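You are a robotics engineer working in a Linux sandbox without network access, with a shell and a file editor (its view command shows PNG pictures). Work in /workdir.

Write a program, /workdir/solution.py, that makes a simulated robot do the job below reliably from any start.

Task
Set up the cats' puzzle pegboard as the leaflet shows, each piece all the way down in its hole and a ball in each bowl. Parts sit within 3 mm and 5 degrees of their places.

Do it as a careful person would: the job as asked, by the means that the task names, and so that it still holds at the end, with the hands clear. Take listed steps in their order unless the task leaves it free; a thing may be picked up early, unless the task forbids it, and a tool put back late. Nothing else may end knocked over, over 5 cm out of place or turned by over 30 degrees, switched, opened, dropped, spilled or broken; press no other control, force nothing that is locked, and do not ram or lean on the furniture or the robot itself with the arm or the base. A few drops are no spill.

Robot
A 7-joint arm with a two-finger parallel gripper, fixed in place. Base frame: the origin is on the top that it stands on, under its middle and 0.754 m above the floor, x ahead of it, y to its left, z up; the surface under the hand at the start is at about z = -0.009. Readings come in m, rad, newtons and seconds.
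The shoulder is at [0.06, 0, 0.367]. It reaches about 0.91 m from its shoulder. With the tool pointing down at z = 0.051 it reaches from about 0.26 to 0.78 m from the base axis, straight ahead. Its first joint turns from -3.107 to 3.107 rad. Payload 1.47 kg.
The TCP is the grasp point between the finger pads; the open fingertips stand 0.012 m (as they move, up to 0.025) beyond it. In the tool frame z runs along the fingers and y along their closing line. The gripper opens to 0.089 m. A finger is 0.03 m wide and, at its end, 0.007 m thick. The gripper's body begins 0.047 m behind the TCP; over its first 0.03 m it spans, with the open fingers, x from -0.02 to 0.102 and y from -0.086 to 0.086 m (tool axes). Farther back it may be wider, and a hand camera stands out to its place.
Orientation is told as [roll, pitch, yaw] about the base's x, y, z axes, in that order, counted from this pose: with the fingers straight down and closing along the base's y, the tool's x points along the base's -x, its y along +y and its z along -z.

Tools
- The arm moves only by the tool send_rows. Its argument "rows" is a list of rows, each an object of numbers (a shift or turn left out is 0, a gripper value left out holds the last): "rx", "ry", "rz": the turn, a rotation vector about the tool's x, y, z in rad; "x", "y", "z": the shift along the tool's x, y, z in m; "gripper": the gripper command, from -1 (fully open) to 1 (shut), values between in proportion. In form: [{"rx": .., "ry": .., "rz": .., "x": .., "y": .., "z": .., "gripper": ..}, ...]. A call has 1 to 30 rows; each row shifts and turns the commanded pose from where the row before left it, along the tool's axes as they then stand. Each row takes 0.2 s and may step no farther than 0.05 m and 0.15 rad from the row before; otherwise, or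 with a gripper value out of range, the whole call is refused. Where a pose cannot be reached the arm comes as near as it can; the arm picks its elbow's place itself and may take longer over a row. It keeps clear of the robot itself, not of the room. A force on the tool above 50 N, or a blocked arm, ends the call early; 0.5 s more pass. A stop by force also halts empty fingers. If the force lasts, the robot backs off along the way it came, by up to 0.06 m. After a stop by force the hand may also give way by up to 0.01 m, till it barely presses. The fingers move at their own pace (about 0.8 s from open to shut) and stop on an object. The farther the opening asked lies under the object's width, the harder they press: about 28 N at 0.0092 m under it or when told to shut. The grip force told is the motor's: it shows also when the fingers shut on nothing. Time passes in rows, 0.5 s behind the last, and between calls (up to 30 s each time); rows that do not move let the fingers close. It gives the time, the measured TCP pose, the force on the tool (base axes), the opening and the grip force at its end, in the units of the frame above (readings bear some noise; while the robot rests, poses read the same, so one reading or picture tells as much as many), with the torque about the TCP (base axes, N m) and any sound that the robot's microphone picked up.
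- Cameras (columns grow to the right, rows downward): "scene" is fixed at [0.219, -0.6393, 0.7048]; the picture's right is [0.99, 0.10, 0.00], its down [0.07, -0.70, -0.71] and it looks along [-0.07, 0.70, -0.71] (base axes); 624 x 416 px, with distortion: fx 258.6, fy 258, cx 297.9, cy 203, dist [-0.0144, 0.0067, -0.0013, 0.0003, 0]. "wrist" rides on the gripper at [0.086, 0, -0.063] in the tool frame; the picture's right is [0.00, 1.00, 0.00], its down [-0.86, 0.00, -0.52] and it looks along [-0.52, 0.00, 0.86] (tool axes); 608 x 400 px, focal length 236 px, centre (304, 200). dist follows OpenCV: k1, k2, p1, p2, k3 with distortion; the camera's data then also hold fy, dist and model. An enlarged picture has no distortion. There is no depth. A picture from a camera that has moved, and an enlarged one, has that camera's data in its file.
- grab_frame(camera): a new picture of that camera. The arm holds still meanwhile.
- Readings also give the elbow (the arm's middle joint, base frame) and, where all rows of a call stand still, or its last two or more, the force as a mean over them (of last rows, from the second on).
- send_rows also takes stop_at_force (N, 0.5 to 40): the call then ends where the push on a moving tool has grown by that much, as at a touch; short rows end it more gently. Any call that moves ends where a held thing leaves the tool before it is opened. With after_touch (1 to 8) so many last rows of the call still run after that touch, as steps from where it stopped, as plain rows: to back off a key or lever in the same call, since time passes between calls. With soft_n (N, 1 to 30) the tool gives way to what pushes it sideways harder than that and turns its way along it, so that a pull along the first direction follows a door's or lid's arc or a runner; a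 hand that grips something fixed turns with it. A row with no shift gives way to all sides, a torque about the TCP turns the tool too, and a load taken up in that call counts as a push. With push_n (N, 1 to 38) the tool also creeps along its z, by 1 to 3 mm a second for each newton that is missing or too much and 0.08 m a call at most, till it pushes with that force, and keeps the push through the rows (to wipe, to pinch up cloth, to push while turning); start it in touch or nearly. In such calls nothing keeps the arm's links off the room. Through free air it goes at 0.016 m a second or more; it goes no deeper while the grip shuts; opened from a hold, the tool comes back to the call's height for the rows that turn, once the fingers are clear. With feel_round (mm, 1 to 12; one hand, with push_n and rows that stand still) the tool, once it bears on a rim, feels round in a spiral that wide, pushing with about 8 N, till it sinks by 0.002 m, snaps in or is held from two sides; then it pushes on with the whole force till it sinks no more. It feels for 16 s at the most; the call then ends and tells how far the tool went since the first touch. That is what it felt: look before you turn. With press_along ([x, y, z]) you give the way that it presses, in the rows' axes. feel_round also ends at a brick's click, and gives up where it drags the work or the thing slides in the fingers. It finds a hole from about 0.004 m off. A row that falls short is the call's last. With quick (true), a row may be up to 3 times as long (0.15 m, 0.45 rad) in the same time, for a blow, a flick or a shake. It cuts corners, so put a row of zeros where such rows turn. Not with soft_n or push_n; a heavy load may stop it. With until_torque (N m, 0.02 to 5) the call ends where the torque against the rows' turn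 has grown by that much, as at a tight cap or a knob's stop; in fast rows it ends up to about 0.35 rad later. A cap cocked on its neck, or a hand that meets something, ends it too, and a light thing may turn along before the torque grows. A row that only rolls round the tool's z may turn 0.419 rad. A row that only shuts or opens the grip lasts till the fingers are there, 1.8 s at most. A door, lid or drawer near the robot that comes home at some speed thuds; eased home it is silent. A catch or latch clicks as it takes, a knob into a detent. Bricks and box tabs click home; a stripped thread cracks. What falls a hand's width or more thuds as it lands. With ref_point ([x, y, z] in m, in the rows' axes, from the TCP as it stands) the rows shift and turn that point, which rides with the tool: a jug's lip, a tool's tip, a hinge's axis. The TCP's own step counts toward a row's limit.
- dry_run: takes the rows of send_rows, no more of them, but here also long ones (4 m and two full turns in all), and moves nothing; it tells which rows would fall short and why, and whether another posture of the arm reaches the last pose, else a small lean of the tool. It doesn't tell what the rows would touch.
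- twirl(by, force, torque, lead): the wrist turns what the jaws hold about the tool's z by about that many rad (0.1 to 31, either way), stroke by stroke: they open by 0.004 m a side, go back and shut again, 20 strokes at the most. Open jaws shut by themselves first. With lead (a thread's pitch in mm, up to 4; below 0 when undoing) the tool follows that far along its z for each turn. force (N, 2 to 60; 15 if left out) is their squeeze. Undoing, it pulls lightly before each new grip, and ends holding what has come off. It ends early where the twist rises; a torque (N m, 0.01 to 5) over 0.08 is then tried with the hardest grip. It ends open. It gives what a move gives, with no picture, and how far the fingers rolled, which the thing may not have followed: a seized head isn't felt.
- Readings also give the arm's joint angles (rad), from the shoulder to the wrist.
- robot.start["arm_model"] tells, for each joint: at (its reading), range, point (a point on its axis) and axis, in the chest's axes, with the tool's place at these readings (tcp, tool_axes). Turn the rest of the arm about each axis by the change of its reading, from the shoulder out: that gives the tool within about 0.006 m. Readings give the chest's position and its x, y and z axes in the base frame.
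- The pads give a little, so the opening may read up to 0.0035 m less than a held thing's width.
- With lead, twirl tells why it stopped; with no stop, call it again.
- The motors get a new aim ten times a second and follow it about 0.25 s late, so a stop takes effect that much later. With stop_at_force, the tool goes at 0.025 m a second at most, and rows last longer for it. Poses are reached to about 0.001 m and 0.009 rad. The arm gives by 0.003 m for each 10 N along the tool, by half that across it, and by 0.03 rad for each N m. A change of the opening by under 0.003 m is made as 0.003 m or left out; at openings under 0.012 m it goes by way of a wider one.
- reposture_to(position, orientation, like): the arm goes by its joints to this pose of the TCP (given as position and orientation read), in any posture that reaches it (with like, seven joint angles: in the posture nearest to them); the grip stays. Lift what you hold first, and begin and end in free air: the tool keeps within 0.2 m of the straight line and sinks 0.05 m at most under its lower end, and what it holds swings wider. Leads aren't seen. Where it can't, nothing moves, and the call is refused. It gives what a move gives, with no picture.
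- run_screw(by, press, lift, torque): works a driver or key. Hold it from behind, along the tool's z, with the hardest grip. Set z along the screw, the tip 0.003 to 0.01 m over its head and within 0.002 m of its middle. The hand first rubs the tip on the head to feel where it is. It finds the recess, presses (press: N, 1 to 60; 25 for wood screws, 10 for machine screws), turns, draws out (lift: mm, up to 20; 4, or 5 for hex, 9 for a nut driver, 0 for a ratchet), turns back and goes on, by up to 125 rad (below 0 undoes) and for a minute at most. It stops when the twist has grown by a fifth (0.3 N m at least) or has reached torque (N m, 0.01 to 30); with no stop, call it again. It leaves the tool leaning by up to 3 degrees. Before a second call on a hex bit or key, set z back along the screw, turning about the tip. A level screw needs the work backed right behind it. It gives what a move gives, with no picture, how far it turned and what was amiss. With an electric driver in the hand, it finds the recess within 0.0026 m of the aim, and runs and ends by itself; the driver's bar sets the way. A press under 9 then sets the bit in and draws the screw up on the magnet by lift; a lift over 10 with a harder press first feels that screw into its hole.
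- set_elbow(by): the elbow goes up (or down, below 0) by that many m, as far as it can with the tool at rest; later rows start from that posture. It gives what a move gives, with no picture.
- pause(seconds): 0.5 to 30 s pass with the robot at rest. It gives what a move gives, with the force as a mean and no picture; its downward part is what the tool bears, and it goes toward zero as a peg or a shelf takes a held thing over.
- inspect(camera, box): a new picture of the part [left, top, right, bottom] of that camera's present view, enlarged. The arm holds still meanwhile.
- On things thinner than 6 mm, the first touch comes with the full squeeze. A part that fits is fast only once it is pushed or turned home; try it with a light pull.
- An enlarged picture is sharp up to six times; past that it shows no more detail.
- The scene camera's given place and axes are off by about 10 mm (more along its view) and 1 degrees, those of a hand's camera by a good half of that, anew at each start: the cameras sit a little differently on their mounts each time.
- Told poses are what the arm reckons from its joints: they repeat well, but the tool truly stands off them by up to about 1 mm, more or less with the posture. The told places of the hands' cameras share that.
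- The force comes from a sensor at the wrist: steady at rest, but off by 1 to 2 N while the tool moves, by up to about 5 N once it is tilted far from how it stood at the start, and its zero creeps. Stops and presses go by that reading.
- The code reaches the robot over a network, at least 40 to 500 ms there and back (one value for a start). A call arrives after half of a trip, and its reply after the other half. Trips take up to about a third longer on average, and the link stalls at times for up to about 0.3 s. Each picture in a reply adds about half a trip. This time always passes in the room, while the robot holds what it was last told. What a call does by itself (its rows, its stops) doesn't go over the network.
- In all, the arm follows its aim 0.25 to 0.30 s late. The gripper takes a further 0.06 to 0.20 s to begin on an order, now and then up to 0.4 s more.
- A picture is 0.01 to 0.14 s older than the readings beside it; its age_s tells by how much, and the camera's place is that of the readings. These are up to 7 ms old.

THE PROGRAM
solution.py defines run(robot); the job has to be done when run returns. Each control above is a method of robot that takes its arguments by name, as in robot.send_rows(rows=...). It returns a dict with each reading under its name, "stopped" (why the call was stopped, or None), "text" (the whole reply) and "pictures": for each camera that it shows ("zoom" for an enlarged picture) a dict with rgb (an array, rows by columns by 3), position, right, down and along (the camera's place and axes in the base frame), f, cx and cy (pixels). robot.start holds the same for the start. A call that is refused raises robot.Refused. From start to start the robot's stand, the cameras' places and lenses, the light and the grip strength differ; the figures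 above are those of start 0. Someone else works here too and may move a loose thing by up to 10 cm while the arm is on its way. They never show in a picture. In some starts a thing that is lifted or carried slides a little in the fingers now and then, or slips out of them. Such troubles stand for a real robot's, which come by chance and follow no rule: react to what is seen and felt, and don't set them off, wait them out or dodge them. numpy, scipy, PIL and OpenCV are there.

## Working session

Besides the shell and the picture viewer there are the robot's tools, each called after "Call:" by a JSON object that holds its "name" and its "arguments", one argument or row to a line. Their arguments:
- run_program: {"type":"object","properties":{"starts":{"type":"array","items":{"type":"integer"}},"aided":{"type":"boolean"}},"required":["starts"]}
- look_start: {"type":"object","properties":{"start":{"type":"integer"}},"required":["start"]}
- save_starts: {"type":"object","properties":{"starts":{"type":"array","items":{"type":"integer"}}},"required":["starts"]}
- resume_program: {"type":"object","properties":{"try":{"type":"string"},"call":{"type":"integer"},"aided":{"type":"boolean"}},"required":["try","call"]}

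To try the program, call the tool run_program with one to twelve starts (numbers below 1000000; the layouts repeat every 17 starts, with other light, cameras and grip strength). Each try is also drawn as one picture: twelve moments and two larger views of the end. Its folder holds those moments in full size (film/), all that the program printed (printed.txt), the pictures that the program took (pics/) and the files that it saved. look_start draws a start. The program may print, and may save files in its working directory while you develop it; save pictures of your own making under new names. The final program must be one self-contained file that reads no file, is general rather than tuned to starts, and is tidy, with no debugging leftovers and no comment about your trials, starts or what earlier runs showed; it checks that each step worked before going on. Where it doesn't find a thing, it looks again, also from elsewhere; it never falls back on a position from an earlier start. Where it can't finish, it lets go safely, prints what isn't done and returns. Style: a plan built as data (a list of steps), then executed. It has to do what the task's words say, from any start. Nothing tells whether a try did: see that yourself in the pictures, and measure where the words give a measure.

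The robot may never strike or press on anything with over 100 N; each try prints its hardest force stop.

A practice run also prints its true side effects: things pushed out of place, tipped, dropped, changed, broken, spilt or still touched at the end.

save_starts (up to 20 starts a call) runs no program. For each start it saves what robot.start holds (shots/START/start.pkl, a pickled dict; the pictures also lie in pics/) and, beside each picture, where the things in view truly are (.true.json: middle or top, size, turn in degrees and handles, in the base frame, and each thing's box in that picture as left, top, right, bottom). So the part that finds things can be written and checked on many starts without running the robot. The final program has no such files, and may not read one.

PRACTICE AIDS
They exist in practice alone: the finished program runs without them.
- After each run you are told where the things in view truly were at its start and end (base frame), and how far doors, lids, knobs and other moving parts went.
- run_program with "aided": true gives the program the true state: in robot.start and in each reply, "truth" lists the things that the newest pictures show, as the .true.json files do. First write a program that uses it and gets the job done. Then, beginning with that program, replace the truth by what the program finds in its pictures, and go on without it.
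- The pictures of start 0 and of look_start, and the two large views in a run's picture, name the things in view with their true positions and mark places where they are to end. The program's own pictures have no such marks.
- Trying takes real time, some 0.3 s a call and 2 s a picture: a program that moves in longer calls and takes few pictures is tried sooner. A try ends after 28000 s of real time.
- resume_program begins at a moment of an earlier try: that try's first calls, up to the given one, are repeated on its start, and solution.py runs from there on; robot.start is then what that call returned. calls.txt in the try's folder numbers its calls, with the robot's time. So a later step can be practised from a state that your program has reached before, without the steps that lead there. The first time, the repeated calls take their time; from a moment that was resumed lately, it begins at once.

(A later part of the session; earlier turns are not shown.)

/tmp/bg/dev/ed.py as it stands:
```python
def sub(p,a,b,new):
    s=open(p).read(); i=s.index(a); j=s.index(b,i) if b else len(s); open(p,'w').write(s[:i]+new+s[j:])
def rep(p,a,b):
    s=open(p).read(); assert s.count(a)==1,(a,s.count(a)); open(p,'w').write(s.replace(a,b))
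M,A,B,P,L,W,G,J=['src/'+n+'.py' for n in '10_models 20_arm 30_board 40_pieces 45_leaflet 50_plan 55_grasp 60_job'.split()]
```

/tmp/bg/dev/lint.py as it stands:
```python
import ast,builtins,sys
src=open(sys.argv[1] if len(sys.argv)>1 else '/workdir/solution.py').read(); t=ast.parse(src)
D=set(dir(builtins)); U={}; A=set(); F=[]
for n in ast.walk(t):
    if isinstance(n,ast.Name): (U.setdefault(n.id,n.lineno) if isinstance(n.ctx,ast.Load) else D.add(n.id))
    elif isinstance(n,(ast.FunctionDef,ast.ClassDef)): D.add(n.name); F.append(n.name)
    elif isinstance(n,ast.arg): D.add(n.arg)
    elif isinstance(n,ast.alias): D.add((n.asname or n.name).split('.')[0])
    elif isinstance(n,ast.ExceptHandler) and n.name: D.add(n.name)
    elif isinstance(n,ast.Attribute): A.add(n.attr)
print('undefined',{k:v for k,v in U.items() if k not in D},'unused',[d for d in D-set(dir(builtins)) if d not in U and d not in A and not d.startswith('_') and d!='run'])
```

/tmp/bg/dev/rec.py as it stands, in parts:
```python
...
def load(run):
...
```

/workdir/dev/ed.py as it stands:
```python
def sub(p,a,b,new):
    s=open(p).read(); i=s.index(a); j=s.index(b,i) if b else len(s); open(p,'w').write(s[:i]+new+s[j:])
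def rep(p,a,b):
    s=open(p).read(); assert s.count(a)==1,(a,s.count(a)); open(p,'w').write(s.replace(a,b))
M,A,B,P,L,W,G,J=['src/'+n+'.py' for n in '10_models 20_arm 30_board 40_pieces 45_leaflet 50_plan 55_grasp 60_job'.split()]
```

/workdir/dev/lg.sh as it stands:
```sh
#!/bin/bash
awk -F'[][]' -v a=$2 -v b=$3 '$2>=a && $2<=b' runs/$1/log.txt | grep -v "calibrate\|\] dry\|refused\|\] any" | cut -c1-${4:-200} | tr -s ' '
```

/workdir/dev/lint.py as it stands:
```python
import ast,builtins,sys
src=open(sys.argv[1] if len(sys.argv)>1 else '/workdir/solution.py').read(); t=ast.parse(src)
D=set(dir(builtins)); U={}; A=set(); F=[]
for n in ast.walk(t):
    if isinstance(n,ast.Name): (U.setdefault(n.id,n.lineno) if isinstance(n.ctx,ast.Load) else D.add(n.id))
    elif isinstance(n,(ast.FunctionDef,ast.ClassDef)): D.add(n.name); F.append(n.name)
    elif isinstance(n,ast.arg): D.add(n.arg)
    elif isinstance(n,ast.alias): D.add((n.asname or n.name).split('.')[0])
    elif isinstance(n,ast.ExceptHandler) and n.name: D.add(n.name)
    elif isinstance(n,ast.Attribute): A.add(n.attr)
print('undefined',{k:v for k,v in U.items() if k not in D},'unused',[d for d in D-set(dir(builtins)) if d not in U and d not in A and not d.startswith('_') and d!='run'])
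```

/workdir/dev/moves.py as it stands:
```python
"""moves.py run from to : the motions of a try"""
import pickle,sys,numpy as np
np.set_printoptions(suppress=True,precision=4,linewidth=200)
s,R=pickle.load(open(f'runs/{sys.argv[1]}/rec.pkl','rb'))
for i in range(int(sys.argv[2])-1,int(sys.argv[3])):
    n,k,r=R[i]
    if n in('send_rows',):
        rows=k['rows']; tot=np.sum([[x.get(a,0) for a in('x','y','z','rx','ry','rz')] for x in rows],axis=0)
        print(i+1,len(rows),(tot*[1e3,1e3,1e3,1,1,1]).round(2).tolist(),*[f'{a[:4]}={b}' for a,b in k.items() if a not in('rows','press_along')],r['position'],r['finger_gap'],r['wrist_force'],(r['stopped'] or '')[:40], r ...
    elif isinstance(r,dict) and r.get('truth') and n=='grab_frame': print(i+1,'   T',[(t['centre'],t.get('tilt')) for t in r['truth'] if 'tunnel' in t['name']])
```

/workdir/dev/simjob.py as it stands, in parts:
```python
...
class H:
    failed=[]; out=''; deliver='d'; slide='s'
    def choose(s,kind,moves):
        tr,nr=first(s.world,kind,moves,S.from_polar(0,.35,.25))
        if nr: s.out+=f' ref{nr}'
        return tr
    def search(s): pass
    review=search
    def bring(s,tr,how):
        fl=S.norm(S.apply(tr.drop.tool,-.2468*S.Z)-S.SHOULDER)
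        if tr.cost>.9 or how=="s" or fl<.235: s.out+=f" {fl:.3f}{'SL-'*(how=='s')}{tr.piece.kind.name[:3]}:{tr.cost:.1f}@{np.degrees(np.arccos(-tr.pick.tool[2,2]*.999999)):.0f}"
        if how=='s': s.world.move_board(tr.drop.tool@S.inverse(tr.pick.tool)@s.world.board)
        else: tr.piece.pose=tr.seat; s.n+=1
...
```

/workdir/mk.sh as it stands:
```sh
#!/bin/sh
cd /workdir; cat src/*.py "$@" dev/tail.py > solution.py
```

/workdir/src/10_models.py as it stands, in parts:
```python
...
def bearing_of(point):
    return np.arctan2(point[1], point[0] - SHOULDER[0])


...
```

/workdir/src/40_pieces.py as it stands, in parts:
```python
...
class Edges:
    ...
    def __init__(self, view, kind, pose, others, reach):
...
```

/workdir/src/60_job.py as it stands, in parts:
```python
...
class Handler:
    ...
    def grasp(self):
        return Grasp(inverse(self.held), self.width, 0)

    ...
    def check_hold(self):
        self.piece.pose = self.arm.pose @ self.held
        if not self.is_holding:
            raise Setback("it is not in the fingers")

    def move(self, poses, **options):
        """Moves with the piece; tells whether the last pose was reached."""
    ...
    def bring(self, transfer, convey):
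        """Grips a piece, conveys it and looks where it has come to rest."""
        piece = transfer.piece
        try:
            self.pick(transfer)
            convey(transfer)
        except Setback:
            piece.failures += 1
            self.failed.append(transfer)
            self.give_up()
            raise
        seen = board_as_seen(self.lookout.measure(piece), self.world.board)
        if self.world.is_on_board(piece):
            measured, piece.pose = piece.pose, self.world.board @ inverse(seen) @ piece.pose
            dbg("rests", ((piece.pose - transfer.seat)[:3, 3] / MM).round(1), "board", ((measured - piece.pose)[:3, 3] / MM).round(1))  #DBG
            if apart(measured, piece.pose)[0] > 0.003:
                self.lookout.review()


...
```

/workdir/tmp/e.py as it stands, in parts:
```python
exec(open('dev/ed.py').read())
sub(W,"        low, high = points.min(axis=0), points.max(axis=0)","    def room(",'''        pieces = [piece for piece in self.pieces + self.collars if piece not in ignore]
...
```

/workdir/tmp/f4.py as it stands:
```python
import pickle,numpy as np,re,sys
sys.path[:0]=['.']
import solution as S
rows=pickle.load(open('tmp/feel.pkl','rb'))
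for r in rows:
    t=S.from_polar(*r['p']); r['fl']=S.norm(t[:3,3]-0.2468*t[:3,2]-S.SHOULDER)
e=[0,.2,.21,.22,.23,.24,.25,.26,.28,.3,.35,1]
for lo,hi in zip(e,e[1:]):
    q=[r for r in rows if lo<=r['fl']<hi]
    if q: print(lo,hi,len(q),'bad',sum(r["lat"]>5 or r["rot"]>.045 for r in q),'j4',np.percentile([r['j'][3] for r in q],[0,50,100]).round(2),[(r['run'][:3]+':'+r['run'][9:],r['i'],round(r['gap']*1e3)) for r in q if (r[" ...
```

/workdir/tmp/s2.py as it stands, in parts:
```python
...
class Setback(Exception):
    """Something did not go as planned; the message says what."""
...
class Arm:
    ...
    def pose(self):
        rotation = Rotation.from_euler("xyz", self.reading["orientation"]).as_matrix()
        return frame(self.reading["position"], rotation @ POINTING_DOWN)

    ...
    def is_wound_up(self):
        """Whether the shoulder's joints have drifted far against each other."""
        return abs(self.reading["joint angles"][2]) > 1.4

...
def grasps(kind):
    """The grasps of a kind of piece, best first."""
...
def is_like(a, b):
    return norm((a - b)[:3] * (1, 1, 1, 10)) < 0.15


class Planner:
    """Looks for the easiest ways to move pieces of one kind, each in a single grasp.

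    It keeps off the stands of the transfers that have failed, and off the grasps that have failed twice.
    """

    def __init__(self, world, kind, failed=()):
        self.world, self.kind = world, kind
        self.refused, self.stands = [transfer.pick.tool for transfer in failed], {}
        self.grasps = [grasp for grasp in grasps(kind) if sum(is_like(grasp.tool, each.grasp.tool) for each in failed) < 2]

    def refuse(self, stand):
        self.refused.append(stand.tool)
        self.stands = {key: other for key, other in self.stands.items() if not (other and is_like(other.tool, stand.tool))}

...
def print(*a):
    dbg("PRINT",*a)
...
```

```bash
cd /workdir && export OMP_NUM_THREADS=1 OPENBLAS_NUM_THREADS=1; python dev/check.py 036 | cut -c1-150;  python dev/feel2.py 036 >/dev/null; python tmp/f4.py; for r in runs/036_*; do echo "$r forget $(grep -c '] forget' $r/log.txt) refused $(grep -c '] refused' $r/log.txt)"; done; dev/lg.sh 036_start12 70 125 140 | grep -v "dry\|haul" | head -40; echo; dev/lg.sh 036_start14 72 100 140 | grep -v "dry\|haul" | head -30
```

```text
2 L2 OK  board 37.6mm -2.7deg worst xy/z/deg [1.  0.3 0.7]  calls 419 setbacks 0 transfers 17 short 0
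3 L3 OK  board 0.2mm -0.2deg worst xy/z/deg [0.7 0.3 0.1]  calls 478 setbacks 0 transfers 16 short 0
7 L7 OK  board 41.7mm -0.7deg worst xy/z/deg [0.8 0.3 0. ]  calls 441 setbacks 0 transfers 17 short 0
10 L10 OK  board 38.4mm -3.3deg worst xy/z/deg [0.8 0.7 0.5]  calls 476 setbacks 1 transfers 18 short 1
12 L12 OK  board 38.7mm -0.9deg worst xy/z/deg [0.8 0.3 0.2]  calls 497 setbacks 1 transfers 19 short 4
14 L14 OK  board 40.1mm 0.5deg worst xy/z/deg [0.8 0.3 0.5]  calls 483 setbacks 1 transfers 18 short 1
182 L12 OK  board 40.8mm 0.8deg worst xy/z/deg [0.9 0.7 0.1]  calls 607 setbacks 1 transfers 22 short 5
208 L4 OK  board 42.4mm -1.3deg worst xy/z/deg [0.8 0.7 0.3]  calls 421 setbacks 0 transfers 17 short 0
215 L11 OK  board 40.3mm -0.8deg worst xy/z/deg [0.9 0.3 0.6]  calls 412 setbacks 0 transfers 17 short 0
314 L8 OK  board 39.0mm 0.3deg worst xy/z/deg [0.9 0.3 0.1]  calls 423 setbacks 0 transfers 17 short 1
318 L12 OK  board 42.5mm -0.9deg worst xy/z/deg [0.9 0.3 0.2]  calls 422 setbacks 0 transfers 17 short 0
1018 L15 OK  board 37.0mm 0.4deg worst xy/z/deg [1.  0.7 0. ]  calls 444 setbacks 0 transfers 17 short 1
0.21 0.22 1 bad 0 j4 [3.04 3.04 3.04] []
0.22 0.23 1 bad 0 j4 [3.08 3.08 3.08] []
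0.23 0.24 12 bad 1 j4 [2.94 3.03 3.07] [('036:208', 126, 18)]
0.24 0.25 6 bad 0 j4 [2.91 3.01 3.03] []
0.25 0.26 2 bad 0 j4 [2.98 2.99 2.99] []
0.26 0.28 13 bad 0 j4 [2.43 2.93 2.96] []
0.28 0.3 9 bad 0 j4 [2.45 2.85 2.9 ] []
0.3 0.35 36 bad 0 j4 [2.27 2.73 2.84] []
0.35 1 19 bad 0 j4 [1.95 2.61 2.67] []
runs/036_start10 forget 1 refused 0
runs/036_start1018 forget 0 refused 0
runs/036_start12 forget 1 refused 0
runs/036_start14 forget 1 refused 1
runs/036_start182 forget 1 refused 0
runs/036_start2 forget 0 refused 0
runs/036_start208 forget 0 refused 0
runs/036_start215 forget 0 refused 0
runs/036_start3 forget 0 refused 0
runs/036_start314 forget 0 refused 0
runs/036_start318 forget 0 refused 0
runs/036_start7 forget 0 refused 0
[73] measure wavy rib 0.95 [-0.1 -0.3 0. ] 0.002 h -0.6 | err [ 0.3 -0.6 -0.3] tilt 0/0
[73] rests [-0.2 -0.3 -0. ] board [ 0. -0. 0.]
[74] transfer arched tunnel cost [1.2 0.04 0.37] pick [-1.01 0.4 0.05 0.22 0.27 -0.68] drop [-0.88 0.19 0.05 0.25 0.24 -0.81]
[79] measure arched tunnel 0.98 [-0.3 -0.2 -0. ] 0.001 h -1.2 | err [-0.2 -1.5 -0.1] tilt 0/0
[81] gripped 0.04 0.04 24.5 [0.08 0.43 0.07] [-0.6 -0. 0. ]
[86] sight [-2.9 0.3 -1.1] [-0. 0.6 -0.5] 0.82 | err [ 0.6 0.8 -0.8] tilt 1/0
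[89] at [-0.5 -0.2 11.8 0. ] [0. 0.6 0.6]
[90] >> 163.2 ['the tool went since the first touch: [0.0006, 0.0024, -0.0121]', 'stopped in row 3: it sank and bears again, or is held from
[92] sight [-0.7 0.1 0.8] [ 0.1 -0.8 -0.5] 0.74 | err [ 1.2 2.2 -1.3] tilt 1/0
[92] sight [-0.6 0.3 0.8] [ 0.2 -0.6 -0.8] 0.75 | err [ 1.4 2.2 -1.3] tilt 1/0
[92] sight [-0.8 0.3 0.9] [ 0.1 -1. -0.8] 0.74 | err [ 1.4 2.4 -1.3] tilt 1/0
[92] sight [0.2 0.2 0.7] [ 0.1 2. -0.7] 0.86 | err [ 1.2 1.3 -1.4] tilt 2/0
[92] at [1. 2.4 0.2 0. ] [-0.63 0.05 5.86]
[96] measure arched tunnel 0.98 [-0.4 -0.9 0. ] 0.004 h -1.1 | err [ 0.2 -0.6 -0.1] tilt 0/0
[96] rests [-0.2 -0.6 0.2] board [-0.2 -0.3 -0.2]
[97] transfer wavy rib cost [0.62 0.07 0.08] pick [-0.86 0.43 0.05 0.15 0.09 -1.02] drop [ 0.66 0.19 0.05 -0.1 0.14 0.6 ]
[102] measure wavy rib 0.94 [ 0. 0.1 -0. ] 0.001 h -0.3 | err [ 0.5 -0.6 -0.3] tilt 0/0
[104] gripped 0.0168 0.0162 24.2 [-0.96 -0.58 0.03] [-0.1 -0.7 -0.4]
[108] >> 194.6 ['stopped in row 20: the held thing left the tool; the commanded pose is now the measured one']
[108] short 56.3 0.346 stopped in row 20: the held thing left the tool; the commanded pose is now the measured one
[108] setback it is not in the fingers
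[108] forget wavy rib [0.257 0.105 0.055]
[110] PRINT The wavy rib: it is not in the fingers.

[74] measure wavy rib 0.95 [0. 0.1 0. ] 0.005 h -0.6 | err [0.3 0.1 0. ] tilt 0/0
[74] rests [ 0. -0.1 0.2] board [ 0. 0.2 -0.2]
[75] transfer arched tunnel cost [0.68 0.04 0.09] pick [-1.1 0.4 0.06 0.22 0.27 -0.68] drop [-0.96 0.19 0.06 0.26 0.24 -0.82]
[80] measure arched tunnel 0.98 [0.2 0. 0. ] 0.003 h -0.9 | err [-0.4 0.1 0.2] tilt 0/0
[83] gripped 0.04 0.04 24.0 [-0.42 0.7 0. ] [-0.1 -0.6 0.2]
[86] >> 139.2 ['stopped in row 5: the held thing left the tool; the commanded pose is now the measured one']
[86] short 222.7 0.007 stopped in row 5: the held thing left the tool; the commanded pose is now the measured one
[86] setback it is not in the fingers
[86] forget arched tunnel [ 0.247 -0.324 0.129]
[88] PRINT The arched tunnel: it is not in the fingers.
```

```bash
cd /workdir && for r in 10 12 182 314 1018; do echo == $r; grep -B1 "] short" runs/036_start$r/log.txt | grep -v "^--" | grep -v "] short" | cut -c1-190; done; dev/lg.sh 036_start10 98 122 150;  python dev/moves.py 036_start10 108 119 j | cut -c1-220; dev/lg.sh 036_start182 315 480 150 | grep -E "transfer|forget|found|rests|PRINT|setback"
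```

```text
== 10
[117] >> 177.8 ["stopped in row 7: the arm was blocked (arm near the robot's body); the commanded pose is now the measured one"]
== 12
[108] >> 194.6 ['stopped in row 20: the held thing left the tool; the commanded pose is now the measured one']
[170] >> 314.4 ['out of reach, approached as far as the arm can: row 5 (row 5: joint 1 at its end (1 is at the shoulder); short']
[171] >> 315.3 ['out of reach, approached as far as the arm can: row 1 (row 1: joint 1 at its end (1 is at the shoulder); short']
[172] >> 316.2 ['out of reach, approached as far as the arm can: row 1 (row 1: joint 1 at its end (1 is at the shoulder); short']
== 182
[144] >> 239.2 ["out of reach, approached as far as the arm can: row 6 (row 6: the arm would meet the robot's body; short by 0."]
[182] >> 297.5 ["out of reach, approached as far as the arm can: row 6 (row 6: the arm would meet the robot's body; short by 0."]
[222] >> 359.6 ["out of reach, approached as far as the arm can: row 6 (row 6: the arm would meet the robot's body; short by 0."]
[261] >> 420.3 ["out of reach, approached as far as the arm can: row 6 (row 6: the arm would meet the robot's body; short by 0."]
[318] >> 510.7 ['stopped in row 14: the held thing left the tool; the commanded pose is now the measured one']
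== 314
[326]    at [-0.3  0.3 -0.   0. ] [ 0.31 -0.9   7.29]
== 1018
[118]    at [ 0.1  1.  -0.2  0. ] [-0.03  0.49  7.12]
[99] gripped 0.04 0.04 22.0 [-0.53 0.24 -0.07] [0.2 0.3 0.3]
[104] sight [-0.5 -0. -1.1] [-0.1 0.6 -0.3] 0.96 | err [-0.4 0.8 -1. ] tilt 1/0
[106] at [ 0.1 0.9 -0.7 0. ] [-0.6 0.2 2. ]
[106] at [ 0.1 0.9 -0.7 0. ] [-0.6 0.2 2. ]
[110] measure arched tunnel 0.98 [0.2 0.4 0. ] 0.001 h -0.5 | err [-0.5 0.4 -0.1] tilt 0/0
[110] rests [ 0.2 0.1 -0.1] board [0.1 0.3 0.1]
[111] transfer wavy rib cost [0.29 0.11 0.11] pick [-0.22 0.23 0.05 -0. 0. -2.78] drop [-0.18 0.26 0.05 -0. 0. -2.83]
[116] measure wavy rib 0.93 [-0. 0. 0.] 0.002 h 0.0 | err [-0.4 -0.3 -0.3] tilt 0/0
[117] >> 177.8 ["stopped in row 7: the arm was blocked (arm near the robot's body); the commanded pose is now the measured one"]
[117] short 40.6 0.003 stopped in row 7: the arm was blocked (arm near the robot's body); the commanded pose is now the measured one
[119] PRINT The wavy rib: the fingers met something on their way to it.
108 4 [-3.63, -0.06, -43.53, 0.0, 0.0, 0.0] [0.2004, -0.1788, 0.1106] 0.048 [-0.2, -0.1, -0.3]  [-0.902, -0.166, -0.047, 2.978, 0.171, 0.478, 0.401]
109    T [([0.201, -0.176, 0.035], 0)]
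112 4 [0.0, 0.0, 0.0, 0.0, 0.0, 0.0] [0.2006, -0.1791, 0.1105] 0.034 [-0.4, 0.0, -0.4]  [-0.902, -0.164, -0.047, 2.976, 0.173, 0.48, 0.4]
114 15 [-133.84, 9.07, 9.75, 0.08, 0.1, 1.51] [0.2813, -0.0494, 0.1105] 0.034 [-0.1, -0.3, 0.0]  [-0.67, -0.274, 0.637, 3.079, 0.522, 0.328, 2.457]
115    T [([0.201, -0.176, 0.035], 0)]
117 14 [0.03, 0.07, 60.43, 0.0, -0.0, -0.0] stop=7 [0.2812, -0.0495, 0.0904] 0.0344 [-0.1, -0.2, -0.4] stopped in row 7: the arm was blocked (a [-0.747, -0.117, 0.684, 3.077, 0.44, 0.173, 2.503]
118 2 [-3.75, -1.4, -0.01, 0.0, 0.0, 0.0] stop=8 [0.2851, -0.0497, 0.0898] 0.034 [-0.2, -0.1, -0.3]  [-0.775, -0.105, 0.696, 3.067, 0.401, 0.171, 2.527]
119 3 [4.56, 0.32, -20.47, -0.0, -0.0, 0.0] [0.2802, -0.0504, 0.1099] 0.034 [0.0, 0.0, -0.2]  [-0.672, -0.272, 0.635, 3.082, 0.525, 0.323, 2.449]
[318] setback it is not in the fingers
[318] forget tall cone [ 0.303 -0.249 0.074]
[320] PRINT The tall cone: it is not in the fingers.
[340] found tall cone [0.98 0.98 0.97 0.95] | err [ 0.9 0.2 -0.8] tilt 79/79
[341] transfer tall cone cost [2.08 0.07 0.48] pick [-0.83 0.43 0.04 -0.5 -0.08 1.73] drop [-0.66 0.34 0.05 -0.45 -0.75 -0.55]
[362] rests [-0.2 0.3 -0.1] board [0.1 0.4 0.1]
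[363] transfer tall cone cost [0.35 0.07 0. ] pick [-1.29 0.46 0.05 0. 0. -0.26] drop [-0.71 0.41 0.05 0. 0. 0. ]
[386] rests [-0.3 -0.5 0. ] board [ 0.6 1.1 -0. ]
[387] transfer short cone cost [0.35 0.06 0. ] pick [-1.39 0.39 0.05 0. 0. 0. ] drop [-0.46 0.31 0.05 0. 0. -0.52]
[409] rests [-0. 0.2 -0.1] board [0.4 1.1 0.1]
[410] transfer short cone cost [0.35 0.07 0. ] pick [-1.33 0.33 0.05 0. 0. -0.26] drop [-0.64 0.3 0.05 0. 0. 0. ]
[432] rests [ 0. 0.1 -0. ] board [0.9 1. 0. ]
[433] transfer short cone cost [0.35 0.07 0.01] pick [-1.43 0.44 0.05 0. 0. 0.26] drop [-0.84 0.34 0.05 0. 0. 0.52]
[454] rests [ 0.5 0. -0. ] board [0.9 0.9 0. ]
[459] transfer toadstool peg cost [0.07 0.01 0.02] pick [ 0.56 0.22 0.06 -0. 0.17 0. ] drop [-0.23 0.26 0.07 0.17 0.05 -1.31]
```

```bash
cd /workdir && dev/lg.sh 036_start182 100 285 200 | grep -E "transfer|forget|found|rests|PRINT|setback|short|>>|other|board off" | head -40; python dev/moves.py 036_start182 136 150 j | cut -c1-200; echo; dev/lg.sh 036_start12 150 178 170;  python dev/moves.py 036_start12 160 176 j | cut -c1-200
```

```text
[105] rests [ 6.6 -1.4 -0.1] board [-0.8 0.5 0.2]
[109] board off goal 6.4
[110] transfer wavy rib cost [0.29 0. 0. ] pick [-0.39 0.26 0.06 0. 0. 0.34] drop [-0.39 0.26 0.06 0. 0. 0.34]
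[126] rests [1.4 0.1 0.3] board [-0.6 0. -0.1]
[130] board off goal 1.5
[131] transfer wavy rib cost [0.78 0.07 0.23] pick [-0.98 0.48 0.06 -0.29 -0.44 -0.58] drop [-0.08 0.17 0.06 0.52 0.06 1.68]
[144] >> 239.2 ["out of reach, approached as far as the arm can: row 6 (row 6: the arm would meet the robot's body; short by 0."]
[144] short 40.6 0.192 None
[146] >> 241.7 ['out of reach, approached as far as the arm can: row 1']
[146] other drop [ 0.234 -0.009 0.031] [-0.08 0.17 0.06 0.52 0.06 1.68]
[151] >> 243.3 ['out of reach, approached as far as the arm can: row 1']
[151] other drop [ 0.234 -0.009 0.031] [-0.02 0.17 0.06 -0.52 -0.03 -1.51]
[156] >> 245.0 ['out of reach, approached as far as the arm can: row 1']
[156] other drop [ 0.33 -0.402 0.027] [-0.98 0.48 0.06 -0.29 -0.43 -0.58]
[170] transfer wavy rib cost [0.78 0.07 0.23] pick [-0.97 0.48 0.06 -0.28 -0.44 -0.57] drop [-0.08 0.17 0.06 0.52 0.06 1.68]
[182] >> 297.5 ["out of reach, approached as far as the arm can: row 6 (row 6: the arm would meet the robot's body; short by 0."]
[182] short 33.0 0.148 None
[184] >> 299.8 ['out of reach, approached as far as the arm can: row 1']
[184] other drop [ 0.234 -0.009 0.031] [-0.08 0.18 0.06 0.52 0.06 1.69]
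[189] >> 301.4 ['out of reach, approached as far as the arm can: row 1']
[189] other drop [ 0.234 -0.009 0.031] [-0.02 0.17 0.06 -0.53 -0.03 -1.51]
[194] >> 303.3 ['out of reach, approached as far as the arm can: row 1']
[194] other drop [ 0.33 -0.402 0.027] [-0.97 0.48 0.06 -0.29 -0.44 -0.57]
[209] transfer wavy rib cost [0.78 0.07 0.23] pick [-0.97 0.48 0.06 -0.28 -0.44 -0.57] drop [-0.08 0.17 0.06 0.52 0.06 1.68]
[222] >> 359.6 ["out of reach, approached as far as the arm can: row 6 (row 6: the arm would meet the robot's body; short by 0."]
[222] short 33.1 0.143 None
[224] >> 362.0 ['out of reach, approached as far as the arm can: row 1']
[224] other drop [ 0.234 -0.009 0.031] [-0.08 0.17 0.06 0.51 0.06 1.68]
[229] >> 363.6 ['out of reach, approached as far as the arm can: row 1']
[229] other drop [ 0.234 -0.009 0.031] [-0.03 0.17 0.06 -0.52 -0.03 -1.51]
[234] >> 365.3 ['out of reach, approached as far as the arm can: row 1']
[234] other drop [ 0.33 -0.402 0.027] [-0.97 0.48 0.06 -0.28 -0.43 -0.57]
[249] transfer wavy rib cost [0.78 0.07 0.23] pick [-0.97 0.48 0.06 -0.28 -0.44 -0.58] drop [-0.08 0.17 0.06 0.52 0.06 1.68]
[261] >> 420.3 ["out of reach, approached as far as the arm can: row 6 (row 6: the arm would meet the robot's body; short by 0."]
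[261] short 33.9 0.144 None
[263] >> 422.6 ['out of reach, approached as far as the arm can: row 1']
[263] other drop [ 0.234 -0.009 0.031] [-0.08 0.17 0.06 0.52 0.06 1.68]
[275] rests [ 0.2 0. -0.7] board [0.7 0.6 0.7]
137 15 [-17.02, -0.87, 62.85, 0.0, 0.0, -0.0] stop=7 [0.3299, -0.3983, 0.0575] 0.0332 [0.9, -0.3, 0.7]  [-0.89, 0.543, -0.094, 2.231, -1.869, 0.244, 2.414]
138 1 [-0.87, 0.47, 0.64, 0.0, 0.0, 0.0] stop=6 [0.3292, -0.3966, 0.0562] 0.0332 [0.9, -0.6, 0.9]  [-0.89, 0.543, -0.093, 2.234, -1.88, 0.246, 2.426]
139 1 [0.84, -0.06, 0.43, 0.0, 0.0, 0.0] stop=6 [0.3297, -0.3981, 0.0562] 0.0332 [0.9, -0.5, 0.8]  [-0.89, 0.546, -0.094, 2.231, -1.874, 0.244, 2.419]
140 4 [0.0, 0.0, 0.0, 0.0, 0.0, 0.0] [0.3296, -0.3977, 0.0561] 0.0176 [0.6, 0.9, 0.9]  [-0.89, 0.546, -0.094, 2.231, -1.871, 0.246, 2.417]
141 5 [9.0, 0.0, -15.59, 0.0, 0.0, 0.0] stop=15 [0.3291, -0.3985, 0.0748] 0.0176 [0.9, -0.3, 0.4]  [-0.881, 0.489, -0.11, 2.264, -1.791, 0.234, 2.327]
143 30 [-181.9, -393.37, -109.88, 0.83, -0.15, -2.35] [0.3497, -0.0158, 0.1048] 0.0176 [0.0, -0.1, -0.7]  [-1.932, 0.602, 1.3, 2.873, -0.941, 0.297, -0.648]
144 8 [-43.62, -110.76, 8.47, 0.21, 0.15, -0.65] [0.2693, -0.0078, 0.1043] 0.0176 [-0.4, -0.2, -1.1]  [-2.536, 1.564, 1.281, 2.936, -1.419, 1.299, -1.082]
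145 2 [0.46, 3.97, 0.07, 0.0, 0.0, 0.0] stop=8 [0.2736, -0.0079, 0.1042] 0.0176 [-0.5, -0.2, -1.0]  [-2.515, 1.567, 1.285, 2.923, -1.419, 1.295, -1.07]

[152] board moved [-0.9 0.4 0. ] 0.009
[152] board off goal 1.7
[153] transfer wavy rib cost [3. 0.63 0.15] pick [ 0.49 0.28 0.05 -0.32 0.71 -2.74] drop [-0.65 0.37 0.07 0.68 0.39 -1.05]
[158] measure wavy rib 0.93 [-0.2 -0.8 0.3] 0.007 h -0.1 | err [-0. -0. 0.2] tilt 91/90
[160] gripped 0.028 0.028 25.2 [0.04 0.11 0.01] [ 0.9 0.7 -0.1]
[165] sight [ 0.7 -0.4 0.2] [-0.1 -0.9 -0.7] 0.95 | err [ 0.4 0.6 -0.5] tilt 89/89
[165] holes 3
[170] >> 314.4 ['out of reach, approached as far as the arm can: row 5 (row 5: joint 1 at its end (1 is at the shoulder); short']
[170] short 16.6 0.009 None
[171] >> 315.3 ['out of reach, approached as far as the arm can: row 1 (row 1: joint 1 at its end (1 is at the shoulder); short']
[171] short 53.1 0.005 None
[172] >> 316.2 ['out of reach, approached as far as the arm can: row 1 (row 1: joint 1 at its end (1 is at the shoulder); short']
[172] short 53.3 0.007 None
[176] measure wavy rib 0.91 [-0.6 -2.8 -0. ] 0.003 h -0.8 | err [-0.2 -1.1 0.6] tilt 90/90
160 4 [0.0, 0.0, 0.0, 0.0, 0.0, 0.0] [0.3095, 0.1318, 0.0506] 0.028 [0.1, 0.0, 0.0]  [-1.632, -0.881, 2.316, 2.201, 0.445, 1.164, 2.524]
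161 5 [12.68, -0.38, -12.77, 0.0, 0.0, 0.0] stop=15 [0.309, 0.1323, 0.069] 0.028 [-0.1, 0.1, -0.3]  [-1.595, -0.841, 2.271, 2.217, 0.421, 1.196, 2.527]
163 29 [314.39, -160.5, -104.03, -0.02, -1.3, -1.07] [0.3564, -0.2261, 0.0934] 0.028 [-0.1, -0.1, 0.1]  [-3.06, -1.164, 1.941, 2.012, 1.265, 1.866, -0.077]
164    T [([0.22, -0.105, 0.037], 0)]
166 1 [2.85, -0.01, 3.25, 0.01, 0.01, -0.01] stop=5 [0.357, -0.2258, 0.0891] 0.028 [0.5, 0.5, -0.1]  [-3.054, -1.166, 1.946, 2.019, 1.278, 1.85, -0.086]
167 1 [-0.09, 1.22, -0.71, 0.0, 0.0, 0.0] stop=6 [0.356, -0.2263, 0.0894] 0.028 [-0.1, 0.3, 0.0]  [-3.056, -1.168, 1.944, 2.021, 1.276, 1.85, -0.089]
168 13 [13.02, 0.21, 13.29, 0.0, 0.0, 0.0] stop=5 [0.3557, -0.2262, 0.0717] 0.028 [-0.1, 0.4, -0.2]  [-3.06, -1.225, 1.957, 2.007, 1.323, 1.861, -0.105]
169 4 [0.0, 0.0, 0.0, 0.0, 0.0, 0.0] [0.3557, -0.2263, 0.0716] 0.0504 [-0.2, 0.5, 0.1]  [-3.061, -1.225, 1.957, 2.007, 1.323, 1.859, -0.105]
170 6 [-2.32, -0.04, -68.61, 0.0, 0.0, 0.0] [0.3501, -0.2601, 0.11] 0.0504 [-0.4, 0.5, -0.1]  [-3.056, -1.642, 1.593, 1.909, 1.541, 2.337, -0.171]
171 5 [-1.81, -0.04, -53.97, 0.0, 0.0, 0.0] [0.3504, -0.26, 0.1114] 0.0504 [0.1, 0.4, 0.0]  [-3.06, -1.637, 1.595, 1.908, 1.539, 2.339, -0.171]
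172 5 [-1.82, -0.04, -54.11, 0.0, 0.0, 0.0] [0.3503, -0.2603, 0.1123] 0.0504 [0.2, 0.4, 0.1]  [-3.06, -1.637, 1.592, 1.904, 1.534, 2.339, -0.176]
174 6 [-1.44, -0.04, -49.27, -0.0, 0.12, -0.0] [0.3461, -0.289, 0.1525] 0.0504 [-0.1, 0.4, 0.0]  [-3.061, -1.485, 1.557, 1.908, 1.405, 2.206, -0.162]
175    T [([0.22, -0.105, 0.037], 0)]
```

```bash
cd /workdir && cat > tmp/od.py <<'EOF'
import pickle,glob,sys,re,numpy as np
np.set_printoptions(suppress=True,precision=2,linewidth=200)
for run in [r for p in sys.argv[1:] for r in sorted(glob.glob(f'runs/{p}_*'))]:
    try: s,R=pickle.load(open(run+'/rec.pkl','rb'))
    except Exception: continue
    prev=s; n_=0; last=-99
    for i,(n,k,r) in enumerate(R):
        if n not in('send_rows','reposture_to','set_elbow') or not isinstance(r,dict): continue
        if n=='set_elbow':
            if i-last>15 and n_<2:
                nxt=[ 'x' if 'fall short' in str(q[2] if not isinstance(q[2],dict) else q[2]['text']) else q[0][0] for q in R[i+1:i+7]]
                print(run[5:],i+1,np.array(prev['joint angles'])[:4],np.array(r['joint angles'])[:4],round(r['elbow'][2]-prev['elbow'][2],3),''.join(nxt)); n_+=1
            last=i
        prev=r
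EOF
python tmp/od.py 022 023 024 025 032 034 035 036
```

```text
022_start12 632 [ 0.22  0.58 -1.02  2.51] [-0.02  0.46 -0.73  2.45] 0.015 dsssxx
022_start15 192 [-0.36  0.23 -0.33  2.75] [-0.36  0.23 -0.33  2.75] 0.0 dsgiss
022_start15 399 [-0.43  0.09  0.09  2.89] [-0.43  0.09  0.09  2.89] 0.0 dsgiss
022_start16 128 [-0.33  0.65 -0.68  2.27] [-0.56  0.56 -0.51  2.27] 0.016 dsgiss
022_start16 443 [-1.12  0.8   0.08  1.62] [-1.12  0.8   0.08  1.62] 0.0 dsssds
022_start2 154 [ 3.05 -0.11 -2.41  2.98] [ 3.05 -0.11 -2.41  2.98] 0.0 xxxxsx
022_start2 408 [-0.24  0.23 -0.86  2.99] [-0.64  0.15 -0.52  3.02] 0.005 dsgiss
023_start0 221 [-0.73  0.15 -0.1   2.82] [-0.73  0.15 -0.1   2.82] 0.0 dsssds
023_start12 207 [-0.7  -0.02  0.68  3.05] [-0.7  -0.02  0.68  3.05] 0.0 dsgiss
023_start3 230 [ 0.28 -0.18  0.58  3.09] [ 0.28 -0.18  0.58  3.1 ] 0.0 dsssds
024_start14 125 [-0.38  0.57 -0.92  2.56] [-0.86  0.39 -0.45  2.55] 0.023 xxxxsd
025_start172 112 [-0.37  0.49 -0.58  2.31] [-0.52  0.45 -0.43  2.32] 0.005 xxxxsx
025_start173 365 [-1.05 -0.12  0.71  3.05] [-1.05 -0.12  0.71  3.05] 0.0 dsssds
025_start173 397 [-0.99 -0.01  0.67  3.05] [-0.99 -0.01  0.67  3.05] 0.0 dsgiss
034_start362 144 [-0.96 -0.23  0.1   3.16] [-0.96 -0.22  0.1   3.16] 0.0 dssgis
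034_start366 201 [ 1.14 -0.08 -2.25  2.91] [ 1.14 -0.08 -2.25  2.91] 0.0 dssgis
034_start366 285 [-0.26  0.33 -0.32  2.56] [-0.26  0.33 -0.32  2.56] 0.001 xxxxsd
035_start215 58 [-1.7   0.48  0.99  2.75] [-1.41  0.35  0.72  2.73] 0.015 dsgiss
035_start215 92 [-1.65  0.46  0.95  2.74] [-1.23  0.32  0.56  2.72] 0.017 xxxxsd
036_start182 146 [-2.52  1.57  1.28  2.92] [-2.44  1.28  1.32  2.94] 0.085 xxxxsx
036_start182 184 [-2.6   1.73  1.25  2.93] [-2.52  1.43  1.29  2.94] 0.09 xxxxsx
```

```bash
cd /workdir && export OMP_NUM_THREADS=1 OPENBLAS_NUM_THREADS=1; python - <<'EOF'
exec(open('dev/ed.py').read())
rep(G,"It keeps off the stands of the transfers that have failed, and off the grasps that have failed twice.",
 "The failures are pairs of a grasp and a stand. It keeps off those stands, and off the grasps that have failed twice.")
sub(G,"    def __init__(self, world, kind, failed=()):","    def refuse(self, stand):",'''    def __init__(self, world, kind, failures=()):
        self.world, self.kind = world, kind
        self.refused, self.stands = [stand.tool for _, stand in failures], {}
        self.grasps = [grasp for grasp in grasps(kind) if sum(is_like(grasp.tool, other.tool) for other, _ in failures) < 2]

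''')
s=open(J).read()
s=s.replace("self.failed.append(transfer)","self.failed.append((transfer.grasp, transfer.pick))").replace(".failed",".failures")
open(J,'w').write(s)
rep(J,'''                if not self.is_holding:
                    raise
        raise Setback("it could not be put in")''','''                if not self.is_holding:
                    raise
            self.failures.append((transfer.grasp, stand))
        raise Setback("it could not be put in")''')
rep(A,'''        return abs(self.reading["joint angles"][2]) > 1.4''','''        first, _, third = self.reading["joint angles"][:3]
        return max(abs(first - bearing_of(self.pose[:3, 3])), abs(third)) > 1.4''')
EOF
sed -i 's/failed=\[\]/failures=[]/' dev/simjob.py; grep -n "failed\|failures" src/*.py dev/simdrop.py | cut -c1-170; ./mk.sh; python dev/lint.py; cat dev/simdrop.py
```

```text
src/10_models.py:256:    failures: int = 0
src/55_grasp.py:141:        return self.grasp.cost + self.pick.cost + self.drop.cost + self.piece.failures
src/55_grasp.py:243:    The failures are pairs of a grasp and a stand. It keeps off those stands, and off the grasps that have failed twice.
src/55_grasp.py:246:    def __init__(self, world, kind, failures=()):
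src/55_grasp.py:248:        self.refused, self.stands = [stand.tool for _, stand in failures], {}
src/55_grasp.py:249:        self.grasps = [grasp for grasp in grasps(kind) if sum(is_like(grasp.tool, other.tool) for other, _ in failures) < 2]
src/60_job.py:221:        self.failures = []
src/60_job.py:238:        At first it avoids what has failed before, and wants room to spare towards the robot's body.
src/60_job.py:241:        for patience, afresh, avoided, spare in ((1, False, self.failures, 0.005), (4, True, self.failures, 0.005), (60, False, [], 0)):
src/60_job.py:399:            self.failures.append((transfer.grasp, stand))
src/60_job.py:438:            piece.failures += 1
src/60_job.py:439:            self.failures.append((transfer.grasp, transfer.pick))
src/60_job.py:552:        self.handler.failures.clear()
undefined {} unused []
"""simdrop.py seed count kind-indices... : random falls, solved by the planner alone"""
import os; os.environ['OPENBLAS_NUM_THREADS']='1'
import sys,time,itertools; sys.path[:0]=['.','dev']
import solution as S, kit, numpy as np
from simplan import first
tilt=lambda p:round(float(np.degrees(np.arccos(np.clip(p[2,2],-1,1)))))
def case(seed,ks):
    rng=np.random.default_rng(seed); n=int(rng.integers(17)); w=kit.world(S,n); P=kit.places(S)
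    i=rng.choice([i for i,p in enumerate(P) if S.KINDS.index(p.kind) in ks]); loose=list(w.pieces)
    for pl in P[:i]:
        p=[p for p in loose if p.kind is pl.kind][0]; loose.remove(p); p.pose=w.board@pl.pose
    kind=P[i].kind; piece=[p for p in loose if p.kind is kind][0]; a=piece.pose[:3,3].copy(); b=(w.board@P[i].pose)[:3,3]
    while True:
        rest=kind.rests[rng.integers({0:2,1:2,2:1,3:2,4:4,5:2,6:1}[S.KINDS.index(kind)])] if kind.pegs else S.frame(.015*S.Z)
        spot=a+rng.random()*(b-a)+rng.normal(size=3)*.035; spot[2]=w.ground_under(spot)
        pose=S.frame(spot,S.turn(rng.random()*7*S.Z))@rest; pose[:2,3]+=spot[:2]-S.apply(pose,kind.middle)[:2]
        pts=S.apply(pose,kind.points)
        if w.without(piece).clearance(pts)>0 and w.height_over_ground(pts)>-.001: break
    piece.pose=pose
    return n,w,piece,P[:i]+[p for p in P[i:] if p.kind is kind]
class H:
    def choose(s,kind,moves): return first(s.w,kind,moves,S.from_polar(0,.35,.25))[0]
def solve(seed,n,w,piece,due):
    kind=piece.kind
    job=S.Job.__new__(S.Job); job.handler=job.lookout=H(); job.handler.w=job.handler.world=w; job.due=due
    out=f'{seed} L{n} {kind.name} t{tilt(piece.pose)} at {(S.apply(S.inverse(w.board),piece.middle)[:2]*1e3).round()}:'
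    for place in job.unfilled(due)+due:
      for _ in range(9):
        if job.occupant(place) or 'NONE' in out: break
        t=time.time(); tr=next(filter(None,job.transfers(place)),None)
        if tr is None: out+=f' NONE({time.time()-t:.0f}s)'; break
        tr.piece.pose=tr.seat
        what='seat' if job.occupant(place) else 'aside-'+tr.piece.kind.name[:3] if tr.piece is not piece else f'stop{tilt(tr.seat)}'
        if tr.cost>1.5 or what!='seat': out+=f' {what}({tr.cost:.1f},{180-tilt(tr.pick.tool)}/{180-tilt(tr.drop.tool)},{time.time()-t:.0f}s)'
    print('FAIL' if job.unfilled(due) else 'OK  ',out,flush=True)

if __name__=='__main__':
  for seed in eval(sys.argv[1]): solve(seed,*case(seed,list(map(int,sys.argv[2:]))))
```

```bash
cd /workdir && export OMP_NUM_THREADS=1 OPENBLAS_NUM_THREADS=1; sed -i 's/piece\.failures/piece.setbacks/; s/    failures: int = 0/    setbacks: int = 0/' src/*.py; ./mk.sh; python dev/lint.py; (timeout 560 python dev/simdrop.py "range(0,40)" 0 1 > tmp/a.txt 2>&1 & timeout 560 python dev/simdrop.py "range(100,170)" 2 3 4 5 6 > tmp/b.txt 2>&1; wait); for f in a b; do echo "$f ok $(grep -c ^OK tmp/$f.txt) fail $(grep -c ^FAIL tmp/$f.txt)"; grep -v ^OK tmp/$f.txt | cut -c1-200; done
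```

```text
undefined {} unused []
a ok 37 fail 3
FAIL 2 L14 arched tunnel t90 at [  90. -155.]: NONE(3s)
FAIL 20 L15 arched tunnel t90 at [240.  17.]: NONE(7s)
FAIL 29 L15 arched tunnel t174 at [142. -40.]: stop174(3.6,45/45,8s) NONE(7s)
b ok 38 fail 1
FAIL 135 L8 paw bowl t180 at [-229.  -54.]: aside-rat(0.0,0/0,38s) aside-paw(0.2,20/20,37s) aside-paw(0.0,0/0,40s) NONE(42s)
```

```bash
cd /workdir && d=$(ls -d runs/013_* | head -1); ls $d $d/pics | head -20; tail -3 $d/calls.txt | cut -c1-200; grep -l "truly" -r $d | head; grep -n "DBG" src/*.py | grep -v "^\S*\s*dbg(" | grep -v "^\S*\s*if .*: dbg(" | cut -c1-160; grep -n " as e" src/*.py; grep -n "\.force\b" src/*.py | grep -v DBG
```

```text
runs/013_start0:
calls.txt
film
film.png
log.txt
pics
printed.txt
rec.pkl
solution.py

runs/013_start0/pics:
000_scene.json
000_scene.png
000_wrist.json
000_wrist.png
006_wrist.json
006_wrist.png
010_wrist.json
010_wrist.png
011_zoom.json
81 122.2 s dry_run
82 122.5 s dry_run
83 122.8 s dry_run
src/50_plan.py:63:        LAST[0] = height  #DBG
src/60_job.py:393:            except Setback as e:  #DBG
src/60_job.py:395:                if not self.is_holding: raise  #DBG
src/20_arm.py:67:        except self.robot.Refused as e:
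src/20_arm.py:149:        except self.robot.Refused as e:
src/60_job.py:393:            except Setback as e:  #DBG
```

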